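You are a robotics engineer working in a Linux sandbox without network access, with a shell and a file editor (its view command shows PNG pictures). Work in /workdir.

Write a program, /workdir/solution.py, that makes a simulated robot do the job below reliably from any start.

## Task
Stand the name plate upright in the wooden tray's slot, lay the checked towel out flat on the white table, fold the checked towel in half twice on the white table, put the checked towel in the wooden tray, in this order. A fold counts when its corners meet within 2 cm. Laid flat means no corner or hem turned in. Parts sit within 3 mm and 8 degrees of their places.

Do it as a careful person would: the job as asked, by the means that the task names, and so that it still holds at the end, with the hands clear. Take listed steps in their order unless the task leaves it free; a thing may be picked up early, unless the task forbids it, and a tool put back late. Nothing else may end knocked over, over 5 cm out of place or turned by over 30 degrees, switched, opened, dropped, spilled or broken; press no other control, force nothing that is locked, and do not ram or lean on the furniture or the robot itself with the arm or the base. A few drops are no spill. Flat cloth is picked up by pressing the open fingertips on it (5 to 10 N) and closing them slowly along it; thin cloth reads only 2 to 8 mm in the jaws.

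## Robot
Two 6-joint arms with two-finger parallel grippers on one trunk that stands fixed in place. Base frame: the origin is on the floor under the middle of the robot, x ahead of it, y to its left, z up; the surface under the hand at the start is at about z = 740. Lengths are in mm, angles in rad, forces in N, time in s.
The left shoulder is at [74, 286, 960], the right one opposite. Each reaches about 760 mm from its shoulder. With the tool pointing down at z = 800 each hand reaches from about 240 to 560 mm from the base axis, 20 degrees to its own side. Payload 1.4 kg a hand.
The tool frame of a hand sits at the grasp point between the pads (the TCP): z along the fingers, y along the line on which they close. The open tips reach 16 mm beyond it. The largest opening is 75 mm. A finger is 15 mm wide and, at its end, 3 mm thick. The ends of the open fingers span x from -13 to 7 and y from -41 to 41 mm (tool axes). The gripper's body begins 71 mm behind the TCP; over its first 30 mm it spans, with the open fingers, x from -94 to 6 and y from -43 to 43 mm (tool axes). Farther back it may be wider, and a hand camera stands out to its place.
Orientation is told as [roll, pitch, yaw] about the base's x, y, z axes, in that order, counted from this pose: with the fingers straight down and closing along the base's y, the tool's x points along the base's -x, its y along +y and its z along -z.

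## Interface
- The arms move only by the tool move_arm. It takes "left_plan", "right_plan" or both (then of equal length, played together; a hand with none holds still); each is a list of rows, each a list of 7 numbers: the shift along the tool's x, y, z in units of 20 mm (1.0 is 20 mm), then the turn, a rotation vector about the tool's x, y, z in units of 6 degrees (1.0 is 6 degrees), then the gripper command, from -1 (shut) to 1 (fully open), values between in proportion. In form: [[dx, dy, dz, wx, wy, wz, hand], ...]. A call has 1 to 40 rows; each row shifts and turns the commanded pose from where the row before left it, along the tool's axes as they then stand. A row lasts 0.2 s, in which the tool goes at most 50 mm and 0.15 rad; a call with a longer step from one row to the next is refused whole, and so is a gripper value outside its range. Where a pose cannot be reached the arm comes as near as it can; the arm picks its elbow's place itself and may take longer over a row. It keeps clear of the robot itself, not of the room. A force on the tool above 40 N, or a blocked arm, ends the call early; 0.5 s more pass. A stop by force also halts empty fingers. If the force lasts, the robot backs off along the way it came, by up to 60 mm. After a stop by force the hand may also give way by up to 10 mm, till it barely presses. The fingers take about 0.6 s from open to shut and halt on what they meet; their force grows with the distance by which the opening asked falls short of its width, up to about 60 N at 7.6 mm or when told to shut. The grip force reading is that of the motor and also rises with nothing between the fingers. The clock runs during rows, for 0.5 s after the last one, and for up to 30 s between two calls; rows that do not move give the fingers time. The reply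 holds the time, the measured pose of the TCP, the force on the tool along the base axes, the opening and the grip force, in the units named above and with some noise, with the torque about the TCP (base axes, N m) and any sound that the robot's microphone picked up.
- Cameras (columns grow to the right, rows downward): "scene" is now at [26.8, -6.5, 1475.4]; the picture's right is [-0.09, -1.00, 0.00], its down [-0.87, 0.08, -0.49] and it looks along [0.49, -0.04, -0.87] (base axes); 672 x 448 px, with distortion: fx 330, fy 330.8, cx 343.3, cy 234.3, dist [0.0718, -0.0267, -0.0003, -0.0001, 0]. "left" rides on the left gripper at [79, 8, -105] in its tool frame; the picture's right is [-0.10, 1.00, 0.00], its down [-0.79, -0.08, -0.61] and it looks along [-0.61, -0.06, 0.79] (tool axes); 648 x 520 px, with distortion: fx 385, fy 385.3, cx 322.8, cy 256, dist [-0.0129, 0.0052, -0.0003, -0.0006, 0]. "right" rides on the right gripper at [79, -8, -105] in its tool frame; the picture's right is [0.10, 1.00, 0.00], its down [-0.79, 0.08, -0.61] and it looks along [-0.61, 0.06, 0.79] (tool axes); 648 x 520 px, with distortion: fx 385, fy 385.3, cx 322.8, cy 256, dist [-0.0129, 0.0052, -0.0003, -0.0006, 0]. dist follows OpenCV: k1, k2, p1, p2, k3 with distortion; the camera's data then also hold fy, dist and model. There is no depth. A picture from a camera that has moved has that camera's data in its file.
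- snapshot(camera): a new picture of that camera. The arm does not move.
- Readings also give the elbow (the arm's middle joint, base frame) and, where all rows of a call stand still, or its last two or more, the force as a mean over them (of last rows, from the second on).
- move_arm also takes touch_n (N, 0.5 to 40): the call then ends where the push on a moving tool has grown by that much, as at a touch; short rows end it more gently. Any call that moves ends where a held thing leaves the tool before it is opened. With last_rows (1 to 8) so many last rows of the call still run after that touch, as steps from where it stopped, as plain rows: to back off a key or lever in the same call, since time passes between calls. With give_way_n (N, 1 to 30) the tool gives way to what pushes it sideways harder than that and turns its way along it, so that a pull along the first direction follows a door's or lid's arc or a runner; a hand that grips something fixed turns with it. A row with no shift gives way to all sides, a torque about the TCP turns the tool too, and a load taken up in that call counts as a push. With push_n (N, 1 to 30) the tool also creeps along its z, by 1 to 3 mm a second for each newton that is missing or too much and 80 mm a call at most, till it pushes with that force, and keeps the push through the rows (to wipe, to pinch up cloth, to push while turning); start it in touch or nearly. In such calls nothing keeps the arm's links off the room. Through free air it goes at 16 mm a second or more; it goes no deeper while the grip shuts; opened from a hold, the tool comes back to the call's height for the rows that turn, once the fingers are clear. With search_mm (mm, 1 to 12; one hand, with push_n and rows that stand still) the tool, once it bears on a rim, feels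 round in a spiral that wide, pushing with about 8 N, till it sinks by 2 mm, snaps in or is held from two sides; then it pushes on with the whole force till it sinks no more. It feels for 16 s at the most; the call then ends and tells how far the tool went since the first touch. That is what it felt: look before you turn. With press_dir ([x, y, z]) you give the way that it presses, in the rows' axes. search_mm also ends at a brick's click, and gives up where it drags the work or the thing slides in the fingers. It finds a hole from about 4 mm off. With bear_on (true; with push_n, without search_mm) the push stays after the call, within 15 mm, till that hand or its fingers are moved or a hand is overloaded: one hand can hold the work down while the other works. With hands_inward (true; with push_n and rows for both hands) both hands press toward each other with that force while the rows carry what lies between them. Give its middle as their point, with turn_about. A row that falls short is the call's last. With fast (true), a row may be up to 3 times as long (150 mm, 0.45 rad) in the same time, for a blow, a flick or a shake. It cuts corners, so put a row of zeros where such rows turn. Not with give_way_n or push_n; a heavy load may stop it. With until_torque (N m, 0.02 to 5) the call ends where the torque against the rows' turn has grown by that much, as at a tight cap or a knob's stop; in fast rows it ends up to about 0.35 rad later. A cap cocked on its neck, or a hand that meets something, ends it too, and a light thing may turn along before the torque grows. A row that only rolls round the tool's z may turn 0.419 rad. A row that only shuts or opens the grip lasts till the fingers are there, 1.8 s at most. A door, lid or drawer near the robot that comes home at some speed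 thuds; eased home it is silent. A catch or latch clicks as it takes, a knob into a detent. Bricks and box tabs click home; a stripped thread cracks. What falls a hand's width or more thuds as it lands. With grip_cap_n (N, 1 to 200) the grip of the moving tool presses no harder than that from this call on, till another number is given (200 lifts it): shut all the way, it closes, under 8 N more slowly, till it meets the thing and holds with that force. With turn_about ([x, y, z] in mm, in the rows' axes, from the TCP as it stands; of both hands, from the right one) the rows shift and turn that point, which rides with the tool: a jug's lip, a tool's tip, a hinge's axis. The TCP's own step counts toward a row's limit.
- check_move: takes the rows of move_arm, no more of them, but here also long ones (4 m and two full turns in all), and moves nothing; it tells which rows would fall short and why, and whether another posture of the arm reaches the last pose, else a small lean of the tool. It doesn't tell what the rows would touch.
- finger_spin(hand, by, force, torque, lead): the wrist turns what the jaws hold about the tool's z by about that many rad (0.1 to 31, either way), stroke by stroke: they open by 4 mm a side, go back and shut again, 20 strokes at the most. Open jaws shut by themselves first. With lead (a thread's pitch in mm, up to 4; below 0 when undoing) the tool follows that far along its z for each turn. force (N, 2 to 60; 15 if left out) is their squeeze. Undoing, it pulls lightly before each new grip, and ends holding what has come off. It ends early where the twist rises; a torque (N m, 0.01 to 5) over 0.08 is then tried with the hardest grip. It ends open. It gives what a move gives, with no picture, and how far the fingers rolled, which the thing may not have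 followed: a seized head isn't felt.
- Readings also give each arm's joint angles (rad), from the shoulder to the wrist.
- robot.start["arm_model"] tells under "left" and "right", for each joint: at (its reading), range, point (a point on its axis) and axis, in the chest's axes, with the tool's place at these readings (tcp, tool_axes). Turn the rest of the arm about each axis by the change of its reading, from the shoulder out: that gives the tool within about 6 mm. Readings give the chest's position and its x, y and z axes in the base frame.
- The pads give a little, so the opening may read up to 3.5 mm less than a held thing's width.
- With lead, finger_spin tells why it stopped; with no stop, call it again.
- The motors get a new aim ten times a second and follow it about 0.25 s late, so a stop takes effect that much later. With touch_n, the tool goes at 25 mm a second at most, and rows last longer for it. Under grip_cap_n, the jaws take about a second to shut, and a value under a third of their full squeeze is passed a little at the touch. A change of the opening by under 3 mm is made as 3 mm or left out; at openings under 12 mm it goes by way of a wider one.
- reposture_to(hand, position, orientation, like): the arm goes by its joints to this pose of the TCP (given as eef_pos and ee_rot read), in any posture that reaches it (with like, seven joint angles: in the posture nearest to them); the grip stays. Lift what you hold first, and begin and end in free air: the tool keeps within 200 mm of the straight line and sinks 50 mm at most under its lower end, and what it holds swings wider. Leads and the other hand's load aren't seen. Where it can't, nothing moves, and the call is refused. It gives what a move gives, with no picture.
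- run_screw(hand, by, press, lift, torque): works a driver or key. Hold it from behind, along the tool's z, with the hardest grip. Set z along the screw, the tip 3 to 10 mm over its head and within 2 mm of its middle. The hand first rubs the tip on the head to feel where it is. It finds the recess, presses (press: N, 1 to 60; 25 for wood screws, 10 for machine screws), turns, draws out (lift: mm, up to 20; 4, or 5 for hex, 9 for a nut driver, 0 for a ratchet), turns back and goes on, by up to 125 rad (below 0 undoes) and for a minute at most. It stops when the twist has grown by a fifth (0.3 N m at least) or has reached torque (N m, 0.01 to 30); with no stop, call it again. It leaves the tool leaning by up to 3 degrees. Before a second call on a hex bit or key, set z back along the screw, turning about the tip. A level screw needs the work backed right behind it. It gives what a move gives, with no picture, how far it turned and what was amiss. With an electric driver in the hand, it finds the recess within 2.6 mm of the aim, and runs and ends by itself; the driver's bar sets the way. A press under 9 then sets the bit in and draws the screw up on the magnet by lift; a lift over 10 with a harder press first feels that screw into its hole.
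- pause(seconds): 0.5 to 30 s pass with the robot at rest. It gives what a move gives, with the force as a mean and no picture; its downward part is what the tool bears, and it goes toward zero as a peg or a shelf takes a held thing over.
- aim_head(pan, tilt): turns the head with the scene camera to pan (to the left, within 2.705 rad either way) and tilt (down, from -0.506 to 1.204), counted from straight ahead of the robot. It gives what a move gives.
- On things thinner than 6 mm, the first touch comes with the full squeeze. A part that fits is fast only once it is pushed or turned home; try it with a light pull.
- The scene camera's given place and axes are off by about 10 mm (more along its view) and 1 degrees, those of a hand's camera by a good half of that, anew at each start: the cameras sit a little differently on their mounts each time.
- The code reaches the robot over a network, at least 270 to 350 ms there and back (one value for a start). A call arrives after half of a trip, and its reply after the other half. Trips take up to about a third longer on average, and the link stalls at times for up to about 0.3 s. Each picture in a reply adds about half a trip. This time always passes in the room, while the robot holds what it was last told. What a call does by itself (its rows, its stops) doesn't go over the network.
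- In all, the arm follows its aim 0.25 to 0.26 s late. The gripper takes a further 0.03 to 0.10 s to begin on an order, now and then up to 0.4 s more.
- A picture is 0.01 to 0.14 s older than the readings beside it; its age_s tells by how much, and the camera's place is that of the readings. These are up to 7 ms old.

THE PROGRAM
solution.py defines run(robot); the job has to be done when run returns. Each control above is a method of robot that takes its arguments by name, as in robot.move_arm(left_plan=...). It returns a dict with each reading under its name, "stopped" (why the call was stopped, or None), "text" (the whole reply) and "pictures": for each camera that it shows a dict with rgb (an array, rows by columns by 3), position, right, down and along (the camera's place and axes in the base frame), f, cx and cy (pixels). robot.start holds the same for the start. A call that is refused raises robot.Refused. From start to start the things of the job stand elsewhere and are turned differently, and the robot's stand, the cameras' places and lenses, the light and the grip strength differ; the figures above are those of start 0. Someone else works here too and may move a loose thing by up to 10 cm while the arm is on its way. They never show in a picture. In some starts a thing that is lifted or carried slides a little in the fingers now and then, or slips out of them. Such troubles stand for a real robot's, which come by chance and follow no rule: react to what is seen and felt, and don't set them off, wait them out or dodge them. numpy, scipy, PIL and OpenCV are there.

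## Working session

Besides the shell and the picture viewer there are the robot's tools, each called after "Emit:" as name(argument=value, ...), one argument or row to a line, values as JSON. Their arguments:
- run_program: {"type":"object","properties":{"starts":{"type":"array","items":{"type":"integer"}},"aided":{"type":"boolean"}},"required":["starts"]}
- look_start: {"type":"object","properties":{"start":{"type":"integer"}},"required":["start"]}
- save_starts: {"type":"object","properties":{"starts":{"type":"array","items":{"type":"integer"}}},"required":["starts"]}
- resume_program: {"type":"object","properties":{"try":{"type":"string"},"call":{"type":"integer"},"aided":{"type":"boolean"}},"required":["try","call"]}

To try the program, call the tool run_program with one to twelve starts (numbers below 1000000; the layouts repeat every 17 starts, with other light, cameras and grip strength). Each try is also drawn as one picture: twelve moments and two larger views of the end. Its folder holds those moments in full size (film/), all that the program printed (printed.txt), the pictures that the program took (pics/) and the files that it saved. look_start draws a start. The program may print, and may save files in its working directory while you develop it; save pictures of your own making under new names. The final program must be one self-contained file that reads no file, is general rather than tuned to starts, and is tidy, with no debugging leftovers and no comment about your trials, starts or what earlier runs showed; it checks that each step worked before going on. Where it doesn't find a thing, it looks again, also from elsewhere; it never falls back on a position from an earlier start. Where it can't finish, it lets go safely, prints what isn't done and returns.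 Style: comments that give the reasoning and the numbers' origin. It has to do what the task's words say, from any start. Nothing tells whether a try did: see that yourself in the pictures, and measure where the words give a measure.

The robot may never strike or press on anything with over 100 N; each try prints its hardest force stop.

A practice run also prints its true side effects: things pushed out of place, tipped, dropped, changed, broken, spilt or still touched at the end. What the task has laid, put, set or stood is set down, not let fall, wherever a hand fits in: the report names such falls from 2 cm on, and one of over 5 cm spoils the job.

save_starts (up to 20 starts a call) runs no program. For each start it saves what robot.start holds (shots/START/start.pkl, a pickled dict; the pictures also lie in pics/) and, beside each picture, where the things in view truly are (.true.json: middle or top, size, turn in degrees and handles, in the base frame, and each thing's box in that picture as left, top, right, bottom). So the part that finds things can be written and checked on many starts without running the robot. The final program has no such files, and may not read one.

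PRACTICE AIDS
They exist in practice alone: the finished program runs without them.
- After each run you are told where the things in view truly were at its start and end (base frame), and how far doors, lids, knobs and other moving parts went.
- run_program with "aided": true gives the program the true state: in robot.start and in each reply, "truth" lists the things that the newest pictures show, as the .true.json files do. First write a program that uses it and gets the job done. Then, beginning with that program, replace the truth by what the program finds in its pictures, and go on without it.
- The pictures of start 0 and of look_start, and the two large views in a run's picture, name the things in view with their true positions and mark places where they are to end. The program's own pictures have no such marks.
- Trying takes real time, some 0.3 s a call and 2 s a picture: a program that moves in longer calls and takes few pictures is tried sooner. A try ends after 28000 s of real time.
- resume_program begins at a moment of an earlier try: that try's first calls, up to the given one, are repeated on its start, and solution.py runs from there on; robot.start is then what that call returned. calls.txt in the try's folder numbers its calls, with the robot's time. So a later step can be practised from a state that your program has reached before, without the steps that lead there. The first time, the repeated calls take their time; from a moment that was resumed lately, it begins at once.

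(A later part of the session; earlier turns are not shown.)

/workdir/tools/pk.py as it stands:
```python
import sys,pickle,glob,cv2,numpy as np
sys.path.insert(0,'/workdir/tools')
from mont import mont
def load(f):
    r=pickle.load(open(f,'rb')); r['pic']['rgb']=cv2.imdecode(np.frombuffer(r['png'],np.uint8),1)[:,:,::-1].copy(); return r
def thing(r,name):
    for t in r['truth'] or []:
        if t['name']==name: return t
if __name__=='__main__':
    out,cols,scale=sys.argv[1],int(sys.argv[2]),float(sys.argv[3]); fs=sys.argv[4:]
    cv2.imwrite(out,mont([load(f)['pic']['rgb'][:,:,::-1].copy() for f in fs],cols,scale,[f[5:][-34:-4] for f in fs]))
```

```bash
cd /workdir; cat src/k_cloth.py
```

```text
# ---------------------------------------------------------------- handling cloth

PINCH_MM = 44.0          # narrower jaws raise too low a pleat to hold
HEM_GRIP = vec(14, 32)   # from the side and from the held hem: the sides then hang straight
LOW_Z = TABLE_Z + 15     # fingertips at the end of a lay-down
STRIP_Z = TABLE_Z + 45   # down to here the strip of cloth beyond the fingers hangs free
WIDE_SPAN = 260.0        # two grippers that face each other need this much

# Where to pinch, the heading along which the jaws are to close, and the heading toward the towel's middle.
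Spot = namedtuple("Spot", "point closing inward")


class Lost(Exception):
    """The towel isn't in the hand, or not where it was seen: look again."""


class OutOfReach(Lost):
    """No pose of the hand gets to that spot."""


def both(angle):
    """A direction for the left hand and its mirror image for the right one."""
    return {hand: SIDE[hand] * np.radians(angle) for hand in HANDS}


def yaw_of(R):
    return heading(R[:, 1]) - np.pi / 2


def shifted(spot, shift):
    return spot._replace(point=spot.point + shift)


def by_hand(spots):
    return dict(zip(HANDS, sorted(spots, key=lambda spot: -spot.point[1])))


def line_spots(sheet, v, inset):
    """The two grips on the line that lies v mm from the hem 0-1; their jaws close across it, toward a larger v."""
    frames = sheet.frames(vec((inset, v), (TOWEL[0] - inset, v)))
    return by_hand(Spot(frame[:2], frame[2] + np.pi / 2, frame[2] + turn) for frame, turn in zip(frames, (0, np.pi)))


def glide(start, end, high, low):
    """The way of a lay-down. It sinks at 45 degrees and then levels out, so that the hand outruns the cloth it pays out."""
    return [np.r_[start + s * (end - start), low + (high - low) * (1 - s) ** 1.4] for s in np.linspace(0, 1, 8)]


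class ClothHands:
    """Pinches, stretches and lays down. The towel is stiff and keeps its creases. So the jaws close along
    its threads (a slanting crease turns a corner in), each hand turns with the cloth it holds, and cloth is
    always laid down trailing, which draws it flat."""

    def __init__(self, station):
        self.station, self.body = station, station.body
        self.holds = {}       # for each hand that holds cloth: the heading toward the towel's middle, counted from its yaw
        for arm in self.body.arm.values():
            arm.floor = self.floor

    def floor(self, points):
        """The height of the table, the tray, the name plate or the robot's stand, with some room round them."""
        stand = (points[..., 0] < 170) & (np.abs(points[..., 1]) < 420)
        points = into(self.station.tray, points)
        tray, plate = (np.abs(points) < TRAY_HALF + 25).all(-1), (np.abs(points - (BOX_X, 0)) < (55, 75)).all(-1)
        return np.select([stand, plate, tray], [895, RIM_Z + 35, RIM_Z], TABLE_Z)

    def look(self):
        return self.station.look_at_table(self.holds)

    def room(self, half=TOWEL[0] / 2 + 40, wish=0.0):
        """The table's near and far x, and the y nearest to wish that has that much free table on both sides."""
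        (near, right), (far, left) = self.station.table
        rim = out_of(self.station.tray, TRAY_HALF * SQUARE)[:, 1]
        right, left = (right, rim.min()) if self.station.near == "left" else (rim.max(), left)
        spare = min(half, (left - right) / 2)
        return near, far, float(np.clip(wish, right + spare, left - spare))

    def nearer_hand(self, point):
        return "left" if point[1] > 0 else "right"

    def azimuth(self, hand, point):
        return heading(point - self.body.arm[hand].base[:2])

    def pinch_pose(self, hand, spot, slew=20):
        """Of the two yaws that close the jaws that way, the one whose camera looks at the cloth, if the arm allows."""
        low, high = self.station.table
        wish = heading(along(spot.inward) + 0.3 * along(self.azimuth(hand, spot.point) - SIDE[hand] * 0.5))
        yaw = wish + wrap(spot.closing + np.pi / 2 - wish, np.pi)
        if ((spot.point > low + 20) & (spot.point < high - 60)).all():
            for turn, off in ((0, 10), (np.pi, 10), (0, slew), (np.pi, slew)):
                pose = self.body.arm[hand].reach(at_height(spot.point, TABLE_Z), yaw + turn, 0.0, True, off)
                if pose is not None:
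                    return pose
        raise OutOfReach("%s %s" % (hand, spot.point))

    def within_reach(self, spots):
        try:
            return all([self.pinch_pose(hand, spot) for hand, spot in spots.items()])
        except OutOfReach:
            return False

    def hover(self, poses, height, grip):
        self.body.move({h: (p + height * UP, R) for h, (p, R) in poses.items()}, by_joints=True, grip=grip)
        self.body.settle(poses)

    def peer(self, spots, height):
        """Each hand's own view of its spot from that height; backing off keeps the spot between the fingers."""
        poses = {}
        for hand, spot in spots.items():
            p, R = self.pinch_pose(hand, spot, 60)
            p, arm = p + height * UP, self.body.arm[hand]
            back = p - 0.6 * (height - 30) * along(yaw_of(R))
            poses[hand] = (back, R) if arm.fits(back, R, 0.05) else (p, R) if arm.fits(p, R, 0.03) else (
                arm.reach(at_height(spot.point, TABLE_Z + height), yaw_of(R)))
            if poses[hand] is None:
                raise OutOfReach
        self.hover(poses, 0, 1.0)
        return {hand: Top(self.body.look(hand), self.station.table, self.station.tray) for hand in spots}

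    def match(self, spots, top):
        """The scene camera is off by up to 20 mm, half the pattern's period. So each hand looks for the
        towel's outline from high up, and then for the checks round its spot. Returns the shifts and the close views."""
        shifts = dict.fromkeys(spots, vec(0, 0))
        for height, radius, reach in ((150, 240, 36), (30, 70, 14)):
            views = self.peer({h: shifted(spot, shifts[h]) for h, spot in spots.items()}, height)
            for hand, close in views.items():
                shifts[hand], likeness = top.offset(close, spots[hand].point, shifts[hand], radius, reach)
                if likeness < 0.76:
                    raise Lost
        return shifts, views

    def take(self, spots, top):
        shifts = self.match(spots, top)[0]
        self.pinch({hand: shifted(spot, shifts[hand]) for hand, spot in spots.items()})

    def pressed(self, hand, p, R, less=0.0):
        """The aim that presses the fingertips down at that pose. The arm is the softer the farther it reaches. Fingertips
        that lie beyond the wrist would skid outward as it gives way, by about a fifth of that overhang."""
        arm = self.body.arm[hand]
        out = (p - arm.base) * (1, 1, 0)
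        joints = arm.joints(p, R)
        if joints is None:
            raise OutOfReach
        overhang = (p + TIP * R[:, 2] - arm.points(joints)[2]) @ unit(out)
        return p - (PRESS - less + 0.06 * max(norm(out) - 420, -60)) * UP - 0.2 * max(overhang, 0) * unit(out), R

    def level(self, hands):
        """Half a degree of roll puts all the load on one fingertip, which then only drags the cloth. The
        torque (0.15 N m or more) tells which one, so each hand rolls till it turns round."""
        body, sides = self.body, dict.fromkeys(hands, 0)
        for _ in range(5):
            goals = {}
            for hand, before in list(sides.items()):
                p, R = body.aim(hand)
                axis = unit(np.cross(UP, R[:, 1]))
                torque = axis @ body.now[hand + "_moment"]
                print("   level", hand[0], "%.2f" % torque)
                sides[hand] = side = np.sign(torque) * (abs(torque) > 0.08)
                if side:
                    axes = rot(np.radians(0.45 if side == -before else 0.9) * side * axis) @ R
                    goals[hand] = p + TIP * (R - axes)[:, 2], axes
                if side in (0, -before):
                    del sides[hand]
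            if goals:
                body.move(goals, rest=int(bool(sides)))
            if not sides:
                return

    def press(self, poses, tolerance, more=0.0):
        """Presses the open fingertips down at these poses. The joints' friction sets them off by some mm; if that is
        too much, they try once more. Across the line on which they close, half as much again is allowed."""
        body, misses = self.body, dict.fromkeys(poses, np.zeros(3))
        for _ in range(2):
            aims = {h: (p - misses[h], R) for h, (p, R) in poses.items()}
            body.move({h: [(p + 12 * UP, R), (p + 3 * UP, R), self.pressed(h, p, R, -more)] for h, (p, R) in aims.items()}, step=10, rest=1)
            misses = {h: np.clip(body.tip(h) - p - TIP * R[:, 2], -10, 10) * (1, 1, 0) for h, (p, R) in poses.items()}
            print("   miss", *misses.values())
            if all(max(abs(miss @ poses[h][1][:, 1]), norm(miss) / 1.5) < tolerance for h, miss in misses.items()):
                break
        self.level(poses)

    def pinch(self, spots, tolerance=8):
        """Presses the open fingertips on the cloth and closes them along it."""
        body = self.body
        poses = {hand: self.pinch_pose(hand, spot, 30) for hand, spot in spots.items()}
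        self.hover(poses, np.clip(min(body.tip(hand)[2] for hand in spots) - TABLE_Z - 8, 22, 55), opening(PINCH_MM))
        self.press(poses, tolerance)
        felt = {h: (np.degrees(body.pose(h)[1][2, 1]), body.pose(h)[1][:, 0] @ body.now[h + "_moment"], body.tip(h)[2] - TABLE_Z, body.now[h + "_wrist_force"][2]) for h in poses}
        if body.jaws(poses, -1.0, rows=5):
            body.jaws(poses, -1.0, rows=2)          # a pleat that gives way can end the call early
        body.move({h: (p + 16 * UP, R) for h, (p, R) in poses.items()}, step=14)
        for hand, (p, R) in poses.items():
            dev_pinch(body, hand, poses[hand], felt[hand])
            if body.width(hand) > 0.5:
                self.holds[hand] = spots[hand].inward - yaw_of(R)
        if any(hand not in self.holds for hand in spots):
            raise Lost

    def inward(self, hand):
        return yaw_of(self.body.aim(hand)[1]) + self.holds[hand]

    def carry(self, ways, step=30):
        """ways: for each hand a list of places for its fingertips, each with the heading that its cloth is to have there."""
        goals = {}
        for hand, way in ways.items():
            goals[hand] = [self.body.arm[hand].hold(tip, inward - self.holds[hand], *swing) for tip, inward, *swing in way]
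            if any(pose is None for pose in goals[hand]):
                raise Lost("no hold %s %s" % (hand, way))
        stopped = self.body.move(goals, step=step, by_joints=True)
        if stopped: print("STOP", stopped[:70], {h: self.body.tip(h).round() for h in ways})
        if stopped or any(self.body.width(hand) < 0.3 for hand in ways):
            raise Lost

    def carry_pair(self, way, span, inward, swing=0.0):
        """The fingers swing away from the robot by that angle along the way."""
        self.carry({h: [(middle + vec(0, SIDE[h] * span / 2, 0), inward[h], share * swing)
                        for middle, share in zip(way, np.linspace(0, 1, len(way)))] for h in HANDS}, 25)

    def stretch(self, middle, most, inward):
        """Lifts the towel, turns it square to the robot and moves the hands apart till it holds them back; returns that span."""
        body, ways = self.body, {}
        left, right = (body.tip(hand) for hand in HANDS)
        span, turn = min(max(norm(left - right) - 15, WIDE_SPAN), most - 8), heading(left - right) - np.pi / 2
        for hand in HANDS:
            ways[hand] = [(s * middle + (1 - s) * (left + right) / 2 + SIDE[hand] * span / 2 * along(np.pi / 2 + share * turn),
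                           self.inward(hand) if share == 1 else inward[hand] + share * turn) for s, share in ((0.25, 1), (0.65, 0.5), (1, 0))]
        self.carry(ways)
        while True:
            lag = sum(SIDE[h] * (body.aim(h)[0] - body.pose(h)[0])[1] for h in HANDS)
            if lag > 12 or span >= most:
                print("  span %.0f lag %.0f" % (span, lag))
                return span - np.clip(lag - 6, 0, 20)
            span = min(span + 22, most)
            self.carry_pair([middle], span, inward)

    def release(self, slides):
        """The fingertips open while they press on the table: that spreads the pleat again. Sliding
        meanwhile, they spread it to that side only."""
        body, lands, strokes, ups = self.body, {}, {}, {}
        for hand, slide in slides.items():
            p, R = body.aim(hand)
            p, R = body.arm[hand].reach(at_height(p + TIP * R[:, 2] + slide, TABLE_Z), yaw_of(R), 0.0, True, 40) or (p + slide, R)
            del self.holds[hand]
            down = self.pressed(hand, p, R, 6)[0]
            lands[hand], ups[hand] = [(p - slide + 8 * UP, R), (down - slide, R)], (p + 60 * UP, R)
            strokes[hand] = [(down - max(1 - s, 0) * slide, R, opening(min(s + 0.2, 1) * (PINCH_MM + 8)))
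                             for s in np.linspace(0, 1.2, 7)]
        body.move(lands, step=9)
        body.play(strokes)
        body.move(ups, step=15)

    def let_go(self, hands):
        self.release(dict.fromkeys(hands, np.zeros(3)))

    def put_down(self):
        """Lowers whatever the hands still hold to the table and lets go; empty hands rise clear of it."""
        body = self.body
        self.holds = {hand: hold for hand, hold in self.holds.items() if body.width(hand) > 0.3}
        tips = {hand: body.tip(hand) for hand in self.holds}
        if any(tip[2] > STRIP_Z + 15 for tip in tips.values()):
            near, _, y = self.room()
            shift = vec(max(near + 140, 400), y, 0) - np.mean(list(tips.values()), 0)
            for hand, tip in tips.items():
                tips[hand] = [body.arm[hand].hold(at_height(tip + shift, z), yaw_of(body.aim(hand)[1]))
                              for z in (max(tip[2], 1000), STRIP_Z)]
            body.move({hand: way for hand, way in tips.items() if all(way)}, step=25, by_joints=True)
        if self.holds:
            self.let_go(list(self.holds))
        low = {hand: body.pose(hand) for hand in HANDS if body.tip(hand)[2] < STRIP_Z}
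        if low:
            self.hover(low, 50, 1.0)

    def lay_doubled(self, hanging, span, way, end, aside=0.0):
        """Both hands lift the towel by the line they hold and lay it down, going away from the robot (way = 1) or toward it,
        with that line at x = end. The part that leads ends underneath. The hems first brush along the table, which sweeps them back."""
        y, run = self.room(wish=aside)[2], vec(way, 0)
        span = self.stretch(vec(450, y, TABLE_Z + hanging + 25), span, both(-90))
        start = vec(end, y) - (hanging + 20) * run
        brush = at_height(np.clip(start - V.get('brush', 120) * run, (240, -np.inf), (self.room()[1] - 60, np.inf)), TABLE_Z + hanging - 10)
        if way > 0:
            self.carry_pair([brush + 25 * UP, brush] + glide(start, vec(end, y), TABLE_Z + hanging - 45, TABLE_Z + V.get('low', 60)), span, both(-90))
            return self.topple(vec(1, 0, 0))
        self.carry_pair([brush + 25 * UP, brush], span, both(-90))
        self.carry_pair(glide(start, vec(end, y), TABLE_Z + hanging - 45, TABLE_Z + 6), span, both(-90), np.radians(V.get('swing', 50)))
        self.slip_off(vec(-1, 0, 0))

    def slip_off(self, out):
        """Lets go with the fingers lying along the cloth: the upper one lifts, and the lower one draws out from under it."""
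        body = self.body
        poses = {hand: body.aim(hand) for hand in self.holds}
        print("   slip", [(body.tip(h), np.degrees(np.arccos(-R[2, 2])).round()) for h, (p, R) in poses.items()])
        body.play({h: [(p + width / 2 * R[:, 1] * np.sign(R[2, 1]) + back * out + 0.2 * back * UP, R, opening(width + 3))
                       for width, back in ((6, 0), (12, 0), (12, 0), (12, 8), (12, 16), (12, 24), (12, 34))] for h, (p, R) in poses.items()})
        self.holds.clear()
        body.move({h: (body.aim(h)[0] + 80 * UP, R) for h, (_, R) in poses.items()}, step=20)

    def topple(self, out):
        """Lets go just above the table and tips the pleat outward. Pressed down upright, its foot would take a second crease."""
        body = self.body
        poses = {hand: body.aim(hand) for hand in self.holds}
        print("   topple", [(body.tip(h), np.degrees(np.arccos(-R[2, 2])).round()) for h, (p, R) in poses.items()])
        body.play({h: [(p + (width / 2 + push) * out, R, opening(width + 3))
                       for width, push in ((8, 0), (16, 0), (24, 4), (32, 10), (32, 16), (32, 22))] for h, (p, R) in poses.items()})
        self.holds.clear()
        body.move({h: (body.aim(h)[0] + 60 * UP, R) for h, (_, R) in poses.items()}, step=20)
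```

```bash
cd /workdir; cat src/l_flat.py; cat src/dev.py; cat exp_all.py exp.py; cat tools/f.sh tools/crop.py
```

```text
# ---------------------------------------------------------------- step 2: laying the towel flat

HEM_SPAN = WIDE_SPAN + 30        # with room to open the jaws


def corner_spot(frame, toward):
    """The grip at a corner, for the one of its two hems that runs more nearly toward that heading."""
    axis = int(np.sin(toward - frame[2] - np.pi / 4) > 0)
    return Spot(out_of(frame, np.roll(HEM_GRIP, axis)), frame[2] + np.pi / 2 * (1 - axis), frame[2] + np.pi / 4)


def clean_corners(sheets):
    return [corner.frame for sheet in sheets for corner in sheet.corners if corner.flaw < CLEAN]


def hem_spots(sheet, k, insets):
    """The two grips on the hem that starts at corner k, and how far apart they are on the cloth.
    A flap that is turned in may reach 30 mm farther than it shows."""
    first, last = HEM_GRIP[0] + insets + 30 * (insets > 0)
    span = TOWEL[k % 2] - first - last
    frames = sheet.frames(out_of(CORNERS[k], vec((first, HEM_GRIP[1]), (first + span, HEM_GRIP[1])))) + (0, 0, CORNERS[k][2])
    return [Spot(frame[:2], frame[2] + np.pi / 2, frame[2] + turn) for frame, turn in zip(frames, (np.pi / 4, 3 * np.pi / 4))], span


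class Flattening(ClothHands):
    """Looks, does what helps most, and looks again."""

    def run(self):
        self.before, self.stalls, fetched = np.inf, 0, False       # before: the faults before the last pass
        self.cornered = set()                                      # the hands whose last grip was on a true corner
        for _ in range(30):
            top = self.look()
            sheets = top.sheets()
            dev_state(self.body, sheets)
            try:
                if not top.cloth.any():
                    raise Lost
                if sheets and self.stalls < 2 and (result := self.improve(sheets, fetched)):
                    if result == "flat":
                        return sheets[0]
                else:
                    self.before, self.stalls = np.inf, 0
                    self.open_up(top, sheets, fetched)
                fetched = False
            except OutOfReach as lost:
                blame(lost)
                self.put_down()
                self.stalls += fetched
                fetched = True
                self.fetch(self.look())
            except Lost as lost:
                blame(lost)
                self.put_down()
                self.stalls += 1
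        raise Trouble("the towel does not lie flat")

    def improve(self, sheets, fetched):
        """One step with a towel that shows some of a hem: returns "flat", "tried", or None if there is too little."""
        sheet, near = sheets[0], self.room()[0]
        faults, before, self.before = sheet.faults().sum(), self.before, np.inf
        flawed = {k for k in range(4) if sheet.corners[k].flaw > CLEAN}
        if faults <= 6:
            for k in sorted(flawed | {sheet.white_corner(), (sheet.white_corner() + 2) % 4}):
                state = self.brush(sheet, k)
                if state != "open":
                    self.turn_over(sheet, k - k % 2) if state == "tucked" else self.hem_pass(sheet, k - k % 2, vec(0, 0))
                    return "tried"
            if faults <= 1 + len(flawed) and sheet.slack() < 12:
                if min(corner.frame[0] for corner in sheet.corners) < near:
                    raise OutOfReach
                return "flat"
        options = []
        for part in sheets[:2]:
            for k in (0, 2):
                insets = part.insets(k)
                spots, span = hem_spots(part, k, insets)
                run = spots[1].point - spots[0].point
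                if min(span, norm(run)) >= HEM_SPAN and abs(run[0]) < 1.4 * abs(run[1]):
                    reached = self.within_reach(by_hand(spots))
                    if reached or not fetched:
                        options.append((span + 50 * reached - 0.1 * spots[0].point[0], part, k, insets))
        if not options:
            return None
        _, part, k, insets = max(options, key=lambda option: option[0])
        print("  hem", k, insets)
        stalled = faults > 0.75 * before
        if stalled and part is sheet and not insets.any():
            self.turn_over(sheet, 2 - k)
        else:
            self.stalls = self.stalls + 1 if stalled else self.stalls * (before == np.inf)
            self.hem_pass(part, k, insets)
            self.before = faults
        return "tried"

    def fetch(self, top):
        """Drags the towel within better reach, or back from over the table's edge. Fingertips that only press leave no crease."""
        if not top.cloth.any():
            return
        points, (near, _, y) = top.inner(1), self.room()
        middle, front = points.mean(0), points[:, 0].min()
        shift = vec(near + 35 - front if front < near + 8 else max(415 - middle[0], max(near - 30, 245) - front), y - middle[1])
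        shift[1] *= min(1, 40 / abs(shift[1] + 1e-9)) if top.share() < 0.45 and abs(shift[1]) < 330 else 1
        print("  fetch", shift)
        point = points[np.linalg.norm(points - middle - 50 * unit(shift), axis=1).argmin()]
        hand = self.nearer_hand(point + shift / 2)
        try:
            poses = [self.pinch_pose(hand, Spot(place, self.azimuth(hand, point) + np.pi / 2, self.azimuth(hand, point)), 60)
                     for place in (point, point + shift)]
        except OutOfReach:
            return
        self.hover({hand: poses[0]}, 60, opening(60))
        self.body.move({hand: [self.pressed(hand, *pose, 6) for pose in poses] + [(poses[1][0] + 60 * UP, poses[1][1])]}, step=12)

    def inspect(self, hand, top, point, inward):
        """Looks closely at an end of the towel. Returns the frame of an open corner there, the close view, and the
        shift from the scene view to it; frame and shift are None where they don't show."""
        close = self.peer({hand: Spot(point, self.azimuth(hand, point) + np.pi / 2, inward)}, 70)[hand]
        frames = [frame for frame in clean_corners(close.sheets()) if norm(out_of(frame, (28, 28)) - point) < 60]
        shift, likeness = top.offset(close, point, vec(0, 0), 70, 18)
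        return min(frames, key=lambda frame: norm(frame[:2] - point), default=None), close, shift if likeness > 0.6 else None

    def take_end(self, hand, top, ends):
        """Pinches the first of these ends that proves to be an open corner, or else the first within reach."""
        plain = None
        for end in ends:
            point = top.within(end, 40)
            inward = heading(point - end)
            try:
                frame, close, shift = self.inspect(hand, top, point, inward)
            except OutOfReach:
                continue
            if frame is not None:       # the hem whose grip turns the wrist least
                ahead = self.azimuth(hand, point) - SIDE[hand] * 0.3
                print("  corner")
                self.cornered.add(hand)
                return self.pinch({hand: corner_spot(frame, ahead if np.cos(ahead - frame[2] - np.pi / 4) > 0 else ahead + np.pi)})
            if plain is None and shift is not None:
                plain = Spot(point + shift, inward + wrap(close.grain(point + shift) - inward, np.pi / 2), inward)
        if plain is None:
            raise OutOfReach
        if not self.within_reach({hand: plain}):
            plain = plain._replace(closing=plain.closing + np.pi / 2)
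        self.cornered.discard(hand)
        self.pinch({hand: plain})

    def open_up(self, top, sheets, fetched):
        """From a heap to a roughly spread towel. It hangs from one corner and is laid down toward that
        hand's side; the other hand takes the end that trails, which is a corner or near one."""
        hand, other = OTHER[self.station.near], self.station.near
        middle, side = top.inner(1).mean(0), SIDE[hand]
        if middle[0] > 475 and not fetched:
            raise OutOfReach
        corners = sorted((frame[:2] for frame in clean_corners(sheets)), key=lambda tip: -side * tip[1])
        self.take_end(hand, top, (corners + top.ends(lambda points: np.linalg.norm(points - middle, axis=1), 3))[:4])
        x = max(self.room()[0] + 130, 400)
        way = glide(vec(x, -side * 40), vec(x, side * 460), TABLE_Z + 515, LOW_Z)[:5]
        self.carry({hand: [(at_height(self.body.tip(hand), 900), self.inward(hand))] +
                    [(tip, -side * np.pi / 2) for tip in [way[0] + 15 * UP] + way[1:]]})
        for last in (False, True):
            top = self.look()
            dev_state(self.body, top.sheets())
            try:
                if not top.cloth.any():
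                    raise Lost
                self.take_end(other, top, top.ends(lambda points: -side * points[:, 1], 1))
                break
            except Lost:
                if last:
                    raise
                self.hover({other: self.body.pose(other)}, 50, 1.0)
        self.spread()
        for _ in range(3):
            if not self.swap():
                break
            self.spread()
        self.let_go(list(self.holds))

    def spread(self):
        """Stretches what the two hands hold and lays it down so that the free side, which comes out best, is the near one."""
        near, _, y = self.room(norm(TOWEL) / 2 + 15)
        span, end = self.stretch(vec(430, y, 1060), 500, both(-90)), max(near + 330, 565)
        self.carry_pair(glide(vec(end - 335, y), vec(end, y), 1050, TABLE_Z + 35), span, both(-90))

    def swap(self):
        """The spread towel shows further corners. One hand takes such a corner instead of what it holds, if that
        brings the two nearer to holding the ends of a long hem. Returns whether one did."""
        top, options = self.look(), []
        sheets = top.sheets()
        dev_state(self.body, sheets)
        for frame in clean_corners(sheets):
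            for hand in HANDS:
                kept = self.body.tip(OTHER[hand])
                off, run = sorted(into(frame, kept))
                on_hem = -70 < off < 110
                # Seen from a corner, the next one is 290 mm off along a short hem and 400 along a long one.
                long = run > (340 if OTHER[hand] in self.cornered else 260)
                spot = corner_spot(frame, heading(kept[:2] - frame[:2]))
                if ((long if on_hem else hand not in self.cornered and run > 220) and SIDE[hand] * (frame[1] - kept[1]) > 60
                        and self.within_reach({hand: spot})):
                    options.append(((hand not in self.cornered, on_hem * run), hand, frame))
        if not options:
            return False
        _, hand, seen = max(options, key=lambda option: option[0])
        print("  swap", hand, _, self.cornered)
        self.let_go([hand])
        frame, _, shift = self.inspect(hand, top, out_of(seen, (28, 28)), seen[2] + np.pi / 4)
        if frame is None and shift is None:
            return False
        frame = seen + np.r_[shift, 0] if frame is None else frame
        self.pinch({hand: corner_spot(frame, heading(self.body.tip(OTHER[hand])[:2] - frame[:2]))})
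        self.cornered.add(hand)
        return True

    def hem_pass(self, sheet, k, insets):
        """Lifts the towel by a long hem, so that whatever is turned in can fall open, and lays it down with the
        same face up: going away from the robot (way = 1) if that is the far hem."""
        spots, span = hem_spots(sheet, k, insets)
        hands = by_hand(spots)
        self.take(hands, sheet.top)
        near, far, y = self.room()
        way = 1 if hands["left"] is spots[1] else -1
        inward, y = both(-90 - 45 * way), y + way * (insets[0] - insets[1]) / 2
        high = TABLE_Z + 17 + min(np.hypot(TOWEL[1] - HEM_GRIP[1], insets.max()), 380)
        span = self.stretch(vec(450, y, high + 15), span + 12, inward)
        end = max(near + 275, 525) if way > 0 else max(near + 80, 325)
        start = end - 330 if way > 0 else min(far - 60, 700)
        self.carry_pair(glide(vec(start, y), vec(end, y), high, STRIP_Z), span, inward)
        self.set_down(vec(way, 0, 0))

    def set_down(self, out):
        """Lets go of a hem. The strip beyond the fingers hangs along them, so they swing
        outward first: it then lands pointing outward instead of being tucked under."""
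        body, goals = self.body, {}
        for hand in self.holds:
            p, R = body.aim(hand)
            tips = p + TIP * R[:, 2], at_height(p + TIP * R[:, 2] + 13 * out, LOW_Z)
            for tilt in np.radians((35, 25, 15)):
                axes = rot(tilt * np.cross(out, UP)) @ tool_down(yaw_of(R))
                poses = [(tip - TIP * axes[:, 2], axes) for tip in tips]
                if hand not in goals and all(body.arm[hand].fits(*pose) for pose in poses):
                    goals[hand] = poses
        if goals:
            body.move(goals, step=20, by_joints=True)
        self.release(dict.fromkeys(HANDS, 32 * out))

    def brush(self, sheet, k):
        """Looks closely at corner k. A small flap is too light to fall open, so the shut fingers stroke it
        outward and press it down. Returns "open", "brushed" or, if that didn't help, "tucked" (under)."""
        frame, body = sheet.corners[k].frame, self.body
        inward = frame[2] + np.pi / 4
        spot = Spot(out_of(frame, (16, 16)), inward, inward)
        hand = self.nearer_hand(spot.point - sheet.place(TOWEL / 2))
        shifts, views = self.match({hand: spot}, sheet.top)
        before = sheet.tip_ink(k, views[hand], shifts[hand])
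        if before > 0.45:
            return "open"
        p, R = self.pinch_pose(hand, shifted(spot, shifts[hand] - 10 * along(inward)[:2]), 60)
        inside = p + 65 * along(inward)
        body.move({hand: (inside + 45 * UP, R)}, grip=-1.0, rest=1)
        body.move({hand: [(inside + 5 * UP, R), (p + 5 * UP, R), (p - 10 * UP, R), (p + 30 * UP, R)]}, step=9)
        close = self.peer({hand: shifted(spot, shifts[hand])}, 30)[hand]
        after = sheet.tip_ink(k, close, sheet.top.offset(close, spot.point, shifts[hand], 70, 14)[0])
        return "tucked" if after < min(before + 0.15, 0.35) else "brushed"

    def turn_over(self, sheet, hem):
        """What is tucked under stays so however the towel is laid down. A fold off the middle brings the
        underside of that hem into the open, 100 mm wide; a pass from there leaves the towel turned over."""
        near = self.room()[0]
        way = 1 if sheet.place(vec(TOWEL[0] / 2, hem * TOWEL[1] / 2))[0] > sheet.place(TOWEL / 2)[0] else -1
        print("  turn over", hem, way)
        self.take(line_spots(sheet, TOWEL[1] / 2 + 50 * (1 - hem), HEM_GRIP[0]), sheet.top)
        self.lay_doubled(TOWEL[1] / 2 + 50, TOWEL[0] - 16, way, max(near + 225, 510) if way > 0 else max(near + 50, 310))
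        top = self.look()
        reds = top.reds()
        sheets = top.sheets(reds[way * reds[:, 0] < (way * reds[:, 0]).min() + 70]) if len(reds) else []
        dev_state(self.body, sheets)
        if not sheets:
            raise Lost
        sheet = sheets[0]
        hem = min((0, 2), key=lambda k: np.abs(sheet.on_cloth[:, 1] - k * TOWEL[1] / 2).mean())
        insets = sheet.insets(hem)
        for k in range(2):
            if insets[k] <= 3 * CHECK and (sheet.corners[hem + k].flaw > CLEAN or hem + k == sheet.white_corner()):
                self.brush(sheet, hem + k)
                insets[k] = 0
        if hem_spots(sheet, hem, insets)[1] >= HEM_SPAN:
            self.hem_pass(sheet, hem, insets)


# ---- development aids
import time as _time, pickle as _pickle
np.set_printoptions(precision=1, suppress=True, linewidth=220)
rad = np.radians
import builtins as _b
say = _b.print
if __name__ == '<run_path>':
    def print(*a, **k):
        with open('log.txt', 'a') as f: _b.print(*a, **k, file=f)


class Spy:
    def __init__(self, robot, verbose=True):
        self._r = robot; self.start = robot.start; self.Refused = robot.Refused; self.n = 0; self.truth = robot.start.get('truth'); self.v = verbose
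        self.log = []
        self.last = robot.start

    def __getattr__(self, name):
        f = getattr(self._r, name)
        def call(**k):
            t0 = _time.time()
            r = f(**k); self.n += 1
            if r.get('truth'): self.truth = r['truth']
            if 'left_eef_pos' in r: self.last = r
            if name != 'snapshot' and r.get('stopped') and 'touch_n' not in k and not self.v: print('#%d STOPPED %s' % (self.n, r['stopped'][:100]), [np.round(r[h + '_wrist_force']) for h in HANDS])
            if V.get('trace') and name == 'move_arm' and self.thing('checked towel'):
                print('#%d' % self.n, ' '.join('%d,%d,%d' % (c[0], c[1], c[2] - 741) for c in self.thing('checked towel')['own_corners']), '|', ' '.join('%d,%d,%d w%.1f' % (*r[h + '_eef_pos'], r[h + '_grip_width']) for h in HANDS))
            if name == 'snapshot':
                rec = dict(pic=r['pictures'][k['camera']], truth=r.get('truth'), cam=k['camera'], state={a: b for a, b in self.last.items() if a not in ('pictures', 'text', 'truth', 'arm_model')})
                rec['pic'] = dict(rec['pic']); rec['png'] = cv2.imencode('.png', rec['pic'].pop('rgb')[:, :, ::-1])[1].tobytes()
                _pickle.dump(rec, open('s%03d_%s.pkl' % (self.n, k['camera']), 'wb'))
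                if self.v: print('#%d snap %s' % (self.n, k['camera']))
            elif name == 'move_arm' and self.v:
                s = ''
                for h in HANDS:
                    if h + '_plan' in k:
                        s += ' %s n%d p%s r%s F%s w%.1f g%.0f' % (h[0], len(k[h + '_plan']), np.array(r[h + '_eef_pos']), np.degrees(r[h + '_ee_rot']), np.array(r[h + '_wrist_force']), r[h + '_grip_width'], r[h + '_grip_force'])
                extra = [l for l in r['text'].split('\n') if not l.startswith(('stopped', 'time', 'left_', 'right_', 'left joints', 'right joints', 'chest', 'head'))]
                print('#%d t%.1f%s %s %s real %.1f' % (self.n, r['time'], s, (r['stopped'] or '')[:90], extra or '', _time.time() - t0))
            return r
        return call

    def thing(self, name):
        for t in self.truth or []:
            if t['name'] == name: return t


def dev_pinch(body, h, pose, felt=(0, 0, 0, 0)):
    t = body.robot.thing('checked towel'); p = pose[0] + TIP * pose[1][:, 2]
    d = np.linalg.norm(np.array(t['own_corners'])[:, :2] - p[:2], axis=1) if t else np.zeros(1)
    print('#%d %s %d,%d y%d w%.1f c%d d%.0f r%.1f M%.2f z%.0f F%.0f' % (body.robot.n, h[0], p[0], p[1], np.degrees(wrap(heading(pose[1][:, 1]) - np.pi / 2)), body.width(h), d.argmin(), d.min(), *felt))


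def dev_state(body, sheets):
    t = body.robot.thing('checked towel'); s = sheets[0] if sheets else None
    print('#%d t%.0f open %s' % (body.robot.n, body.now['time'], t and '%s(%s)' % (t['lies_open'], ','.join('%d' % (c[2] - 741) for c in t['own_corners']))), [len(x.members) for x in sheets[:3]],
          s and '%s faults %d slack %.0f' % (' '.join('%.2f' % c.flaw for c in s.corners), s.faults().sum(), s.slack()))
    if body.now['time'] > LIMIT: raise Trouble('time')


def dev_fold(body, frame, seen, sheet):
    t = body.robot.thing('checked towel'); c = np.array(t['own_corners']) if t else np.zeros((4, 3))
    print('#%d t%.0f FOLD' % (body.robot.n, body.now['time']), frame[:2].round(), np.degrees(frame[2]).round(), seen.round(), sheet and len(sheet.members), 'true',
          ' '.join('%d,%d,%d' % (*into(frame, q), q[2] - 741) for q in c), 'z', t and [int(q[2] - 741) for q in t['corners']], t and int(t['top_z'] - 741), 'gaps', [int(norm(c[a] - c[b])) for a, b in ((0, 1), (2, 3), (0, 3), (1, 2), (0, 2), (1, 3))])


LIMIT = 1e9


def resumed(robot, cal):
    r = Spy(robot, False); s = Station.__new__(Station); b = s.body = Body.__new__(Body); s.robot = b.robot = r
    b.now = r.pause(seconds=0.5); A = np.array
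    b.arm = {h: Arm(ARM_MODEL[h], A(b.now["chest position"], float)) for h in HANDS}
    for h in HANDS: b.arm[h].error = A(cal['error'][h])
    b.grip = {h: 1.0 if b.width(h) > 60 else opening(b.width(h)) if b.width(h) > 8 else -1.0 for h in HANDS}
    b.told = {h: b.reading(h) for h in HANDS}
    b.mount = {c: A(m) for c, m in cal['mount'].items()}; b.seat = {h: (A(p), A(R)) for h, (p, R) in cal['seat'].items()}
    s.tray, s.table, s.near = A(cal['tray']), tuple(A(cal['table'])), 'right'
    save_cal(s)
    return r, s


def save_cal(s):
    _pickle.dump((s.tray, s.body.mount, {h: s.body.arm[h].error for h in HANDS}, s.table), open('cal.pkl', 'wb'))


def blame(e):
    import traceback
    print(type(e).__name__, ' '.join('%s:%d' % (x.name, x.lineno) for x in traceback.extract_tb(e.__traceback__)[1:]), e)


ARM_MODEL = {'left': {'at': [0.77405, 0.30491, 0.0, 1.56032, 1.27357, 1.57446, 0.77004], 'range': [[-2.58309, 3.01942], [-1.53589, 2.05949], [0.0, 0.0], [0.03491, 3.05433], [-1.53589, 1.53589], [0.03491, 3.10669], [-2.05949, 2.05949]], 'point': [[60.0, 300.0, -40.9], [74.3, 286.0, 0.0], [74.3, 286.0, 0.0], [131.0, 230.6, 251.8], [311.1, 54.5, 238.1], [339.5, 26.8, 164.2], [311.4, 54.4, 128.8]], 'axis': [[0.0, 0.0, -1.0], [0.6991, 0.715, 0.0], [0.0, 0.0, 0.0], [0.6991, 0.715, 0.0], [0.6991, 0.715, 0.0], [0.715, -0.6991, 0.0028], [-0.0046, -0.0007, 1.0]], 'slides': [False, False, False, False, False, False, False], 'tcp': [268.0, 54.7, -2.4], 'tool_axes': [[-1.0, 0.004, -0.0046], [0.004, 1.0, 0.0007], [0.0046, 0.0007, -1.0]]}, 'right': {'at': [0.46565, 0.14364, 0.0, 1.60727, 1.38876, 1.56661, 0.46408], 'range': [[-2.58309, 3.01942], [-1.53589, 2.05949], [0.0, 0.0], [0.03491, 3.05433], [-1.53589, 1.53589], [0.03491, 3.10669], [-2.05949, 2.05949]], 'point': [[60.0, -300.0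, -40.9], [77.9, -291.0, 0.0], [77.9, -291.0, 0.0], [111.6, -274.0, 261.3], [336.6, -161.0, 276.4], [372.0, -143.2, 202.5], [336.7, -160.8, 167.1]], 'axis': [[0.0, 0.0, 1.0], [-0.4491, 0.8935, 0.0], [0.0, 0.0, 0.0], [-0.4491, 0.8935, 0.0], [-0.4491, 0.8935, 0.0], [-0.8935, -0.4491, -0.0021], [0.0, 0.0046, -1.0]], 'slides': [False, False, False, False, False, False, False], 'tcp': [292.7, -160.2, 36.1], 'tool_axes': [[-1.0, -0.0016, 0.0], [-0.0016, 1.0, 0.0046], [0.0, 0.0046, -1.0]]}}


V = {}


def dev_look(body, frame):
    body.look('scene'); dev_fold(body, frame, vec(0, 0), None)
def run(robot):
    r=Spy(robot,False); s=Station(r); s.survey(); f=Folding(s)
    try:
        PlateWork(s).run(); print('#%d t%.0f PLATE'%(r.n,s.body.now['time'])); s.feel_table(); save_cal(s)
        f.run(); say('done',s.body.now['time'])
    except Exception as e:
        blame(e); say('not done', repr(e))
        try: f.put_down()
        except Exception as e: blame(e)
    say(''.join(l[l.find('FOLD')-12:][:14].strip()+' '+l[l.find('gaps'):] for l in [l for l in open('log.txt') if 'FOLD' in l][-1:]))
LIMIT=560
V=dict(once=1)
CAL = {'tray': [470.95383, -420.139717, 5.9e-05], 'table': [[184.0, -592.0], [774.0, 478.0]], 'mount': {'scene': [-5.174112, 1.276104, -7.936334, 0.012147, 0.008887, 0.004586], 'left': [5.608321, 1.226369, -2.294753, 5.3e-05, -0.00836, -0.004813], 'right': [-0.159121, -1.249999, -0.712735, -0.004183, 0.001761, -0.001017]}, 'error': {'left': [0.003282, -0.001238, -0.000891, 0.000281, 0.014219, 0.010861], 'right': [0.005673, -0.006524, 0.003487, -0.019399, 0.016856, 0.02409]}, 'seat': {'left': ([78.206486, 7.505403, -104.85001], [[-0.097325, -0.786862, -0.609407], [0.995253, -0.076701, -0.059911], [0.000399, -0.612345, 0.790591]]), 'right': ([78.728486, -8.120744, -105.576082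], [[0.095925, -0.787028, -0.609414], [0.995388, 0.075464, 0.059222], [-0.000621, -0.612284, 0.790638]])}}
V=dict(T=[(150,24,12,0,5),(90,19,12,0,2),(30,24,12,0,2),(-30,19,12,30,2),(-90,24,12,30,2),(-150,24,0,30,5)])
def run(robot):
    r,s=resumed(robot,CAL); f=Folding(s); b=s.body; hand='left'
    top,frame=f.packet(1,rad(-140))
    for along_, bite, more, lean, pace in V['T']:
        V['pace']=pace
        edge=np.r_[out_of(frame,(along_,-80)),frame[2]-np.pi/2]; out=along(edge[2]); yaw=frame[2]+np.pi
        R=tool_down(yaw,rad(lean))
        f.hover({hand:(at_height(out_of(edge,(-15,0)),TABLE_Z+50)-TIP*R[:,2],R)},0,1.0)
        box=Top(b.look(hand),s.table,s.tray).extent(edge,(-50,-30),(35,30))
        edge[:2]=out_of(edge,(box[1,0],0))
        pin=np.r_[out_of(edge,(-bite,0)),TABLE_Z+2*LAYER+lean/10]
        print('TRIAL',along_,bite,more,lean,pace)
        f.take_edge({hand:(pin-TIP*R[:,2],R)},out,2,bite,more)
        F=b.now[hand+'_wrist_force']; b.look(hand)
        b.move({hand:(pin+28*UP-TIP*R[:,2],R)},step=12); b.look(hand); print('   F',F,'w',b.width(hand))
        f.lay_edge({hand:(pin+5*UP-TIP*R[:,2],R)},out)
    f.look()
    say(''.join(l for l in open('log.txt') if 'offset' not in l and 'level' not in l and 'miss' not in l and 'laid' not in l)[-5500:])
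#!/bin/bash
cd /workdir; (cat tmp/cal$1.py; echo "V=dict($2)"; cat tmp/e${3:-F}.py) > exp.py; tools/build.sh; python -c "import solution"
"""crop.py out cols scale files: the region round the fingertips of hand pictures"""
import sys; sys.path.insert(0,'/workdir/tools')
from pk import *
out,cols,scale=sys.argv[1],int(sys.argv[2]),float(sys.argv[3]); fs=[f for f in sys.argv[4:] if 'scene' not in f]
cv2.imwrite(out,mont([load(f)['pic']['rgb'][40:340,170:490,::-1].copy() for f in fs],cols,scale,[f[5:8]+f[-15:-4] for f in fs]))
```

```bash
cd /workdir; R=runs/132_start5; python tools/crop.py tmp/a.png 4 1.2 $R/s010_left.pkl $R/s012_left.pkl $R/s022_left.pkl $R/s024_left.pkl $R/s036_left.pkl $R/s038_left.pkl $R/s054_left.pkl $R/s056_left.pkl $R/s069_left.pkl $R/s071_left.pkl $R/s083_left.pkl $R/s085_left.pkl; ls -la tmp/a.png
```

```text
-rw-r--r-- 1 agent agent 2308607 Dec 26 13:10 tmp/a.png
```

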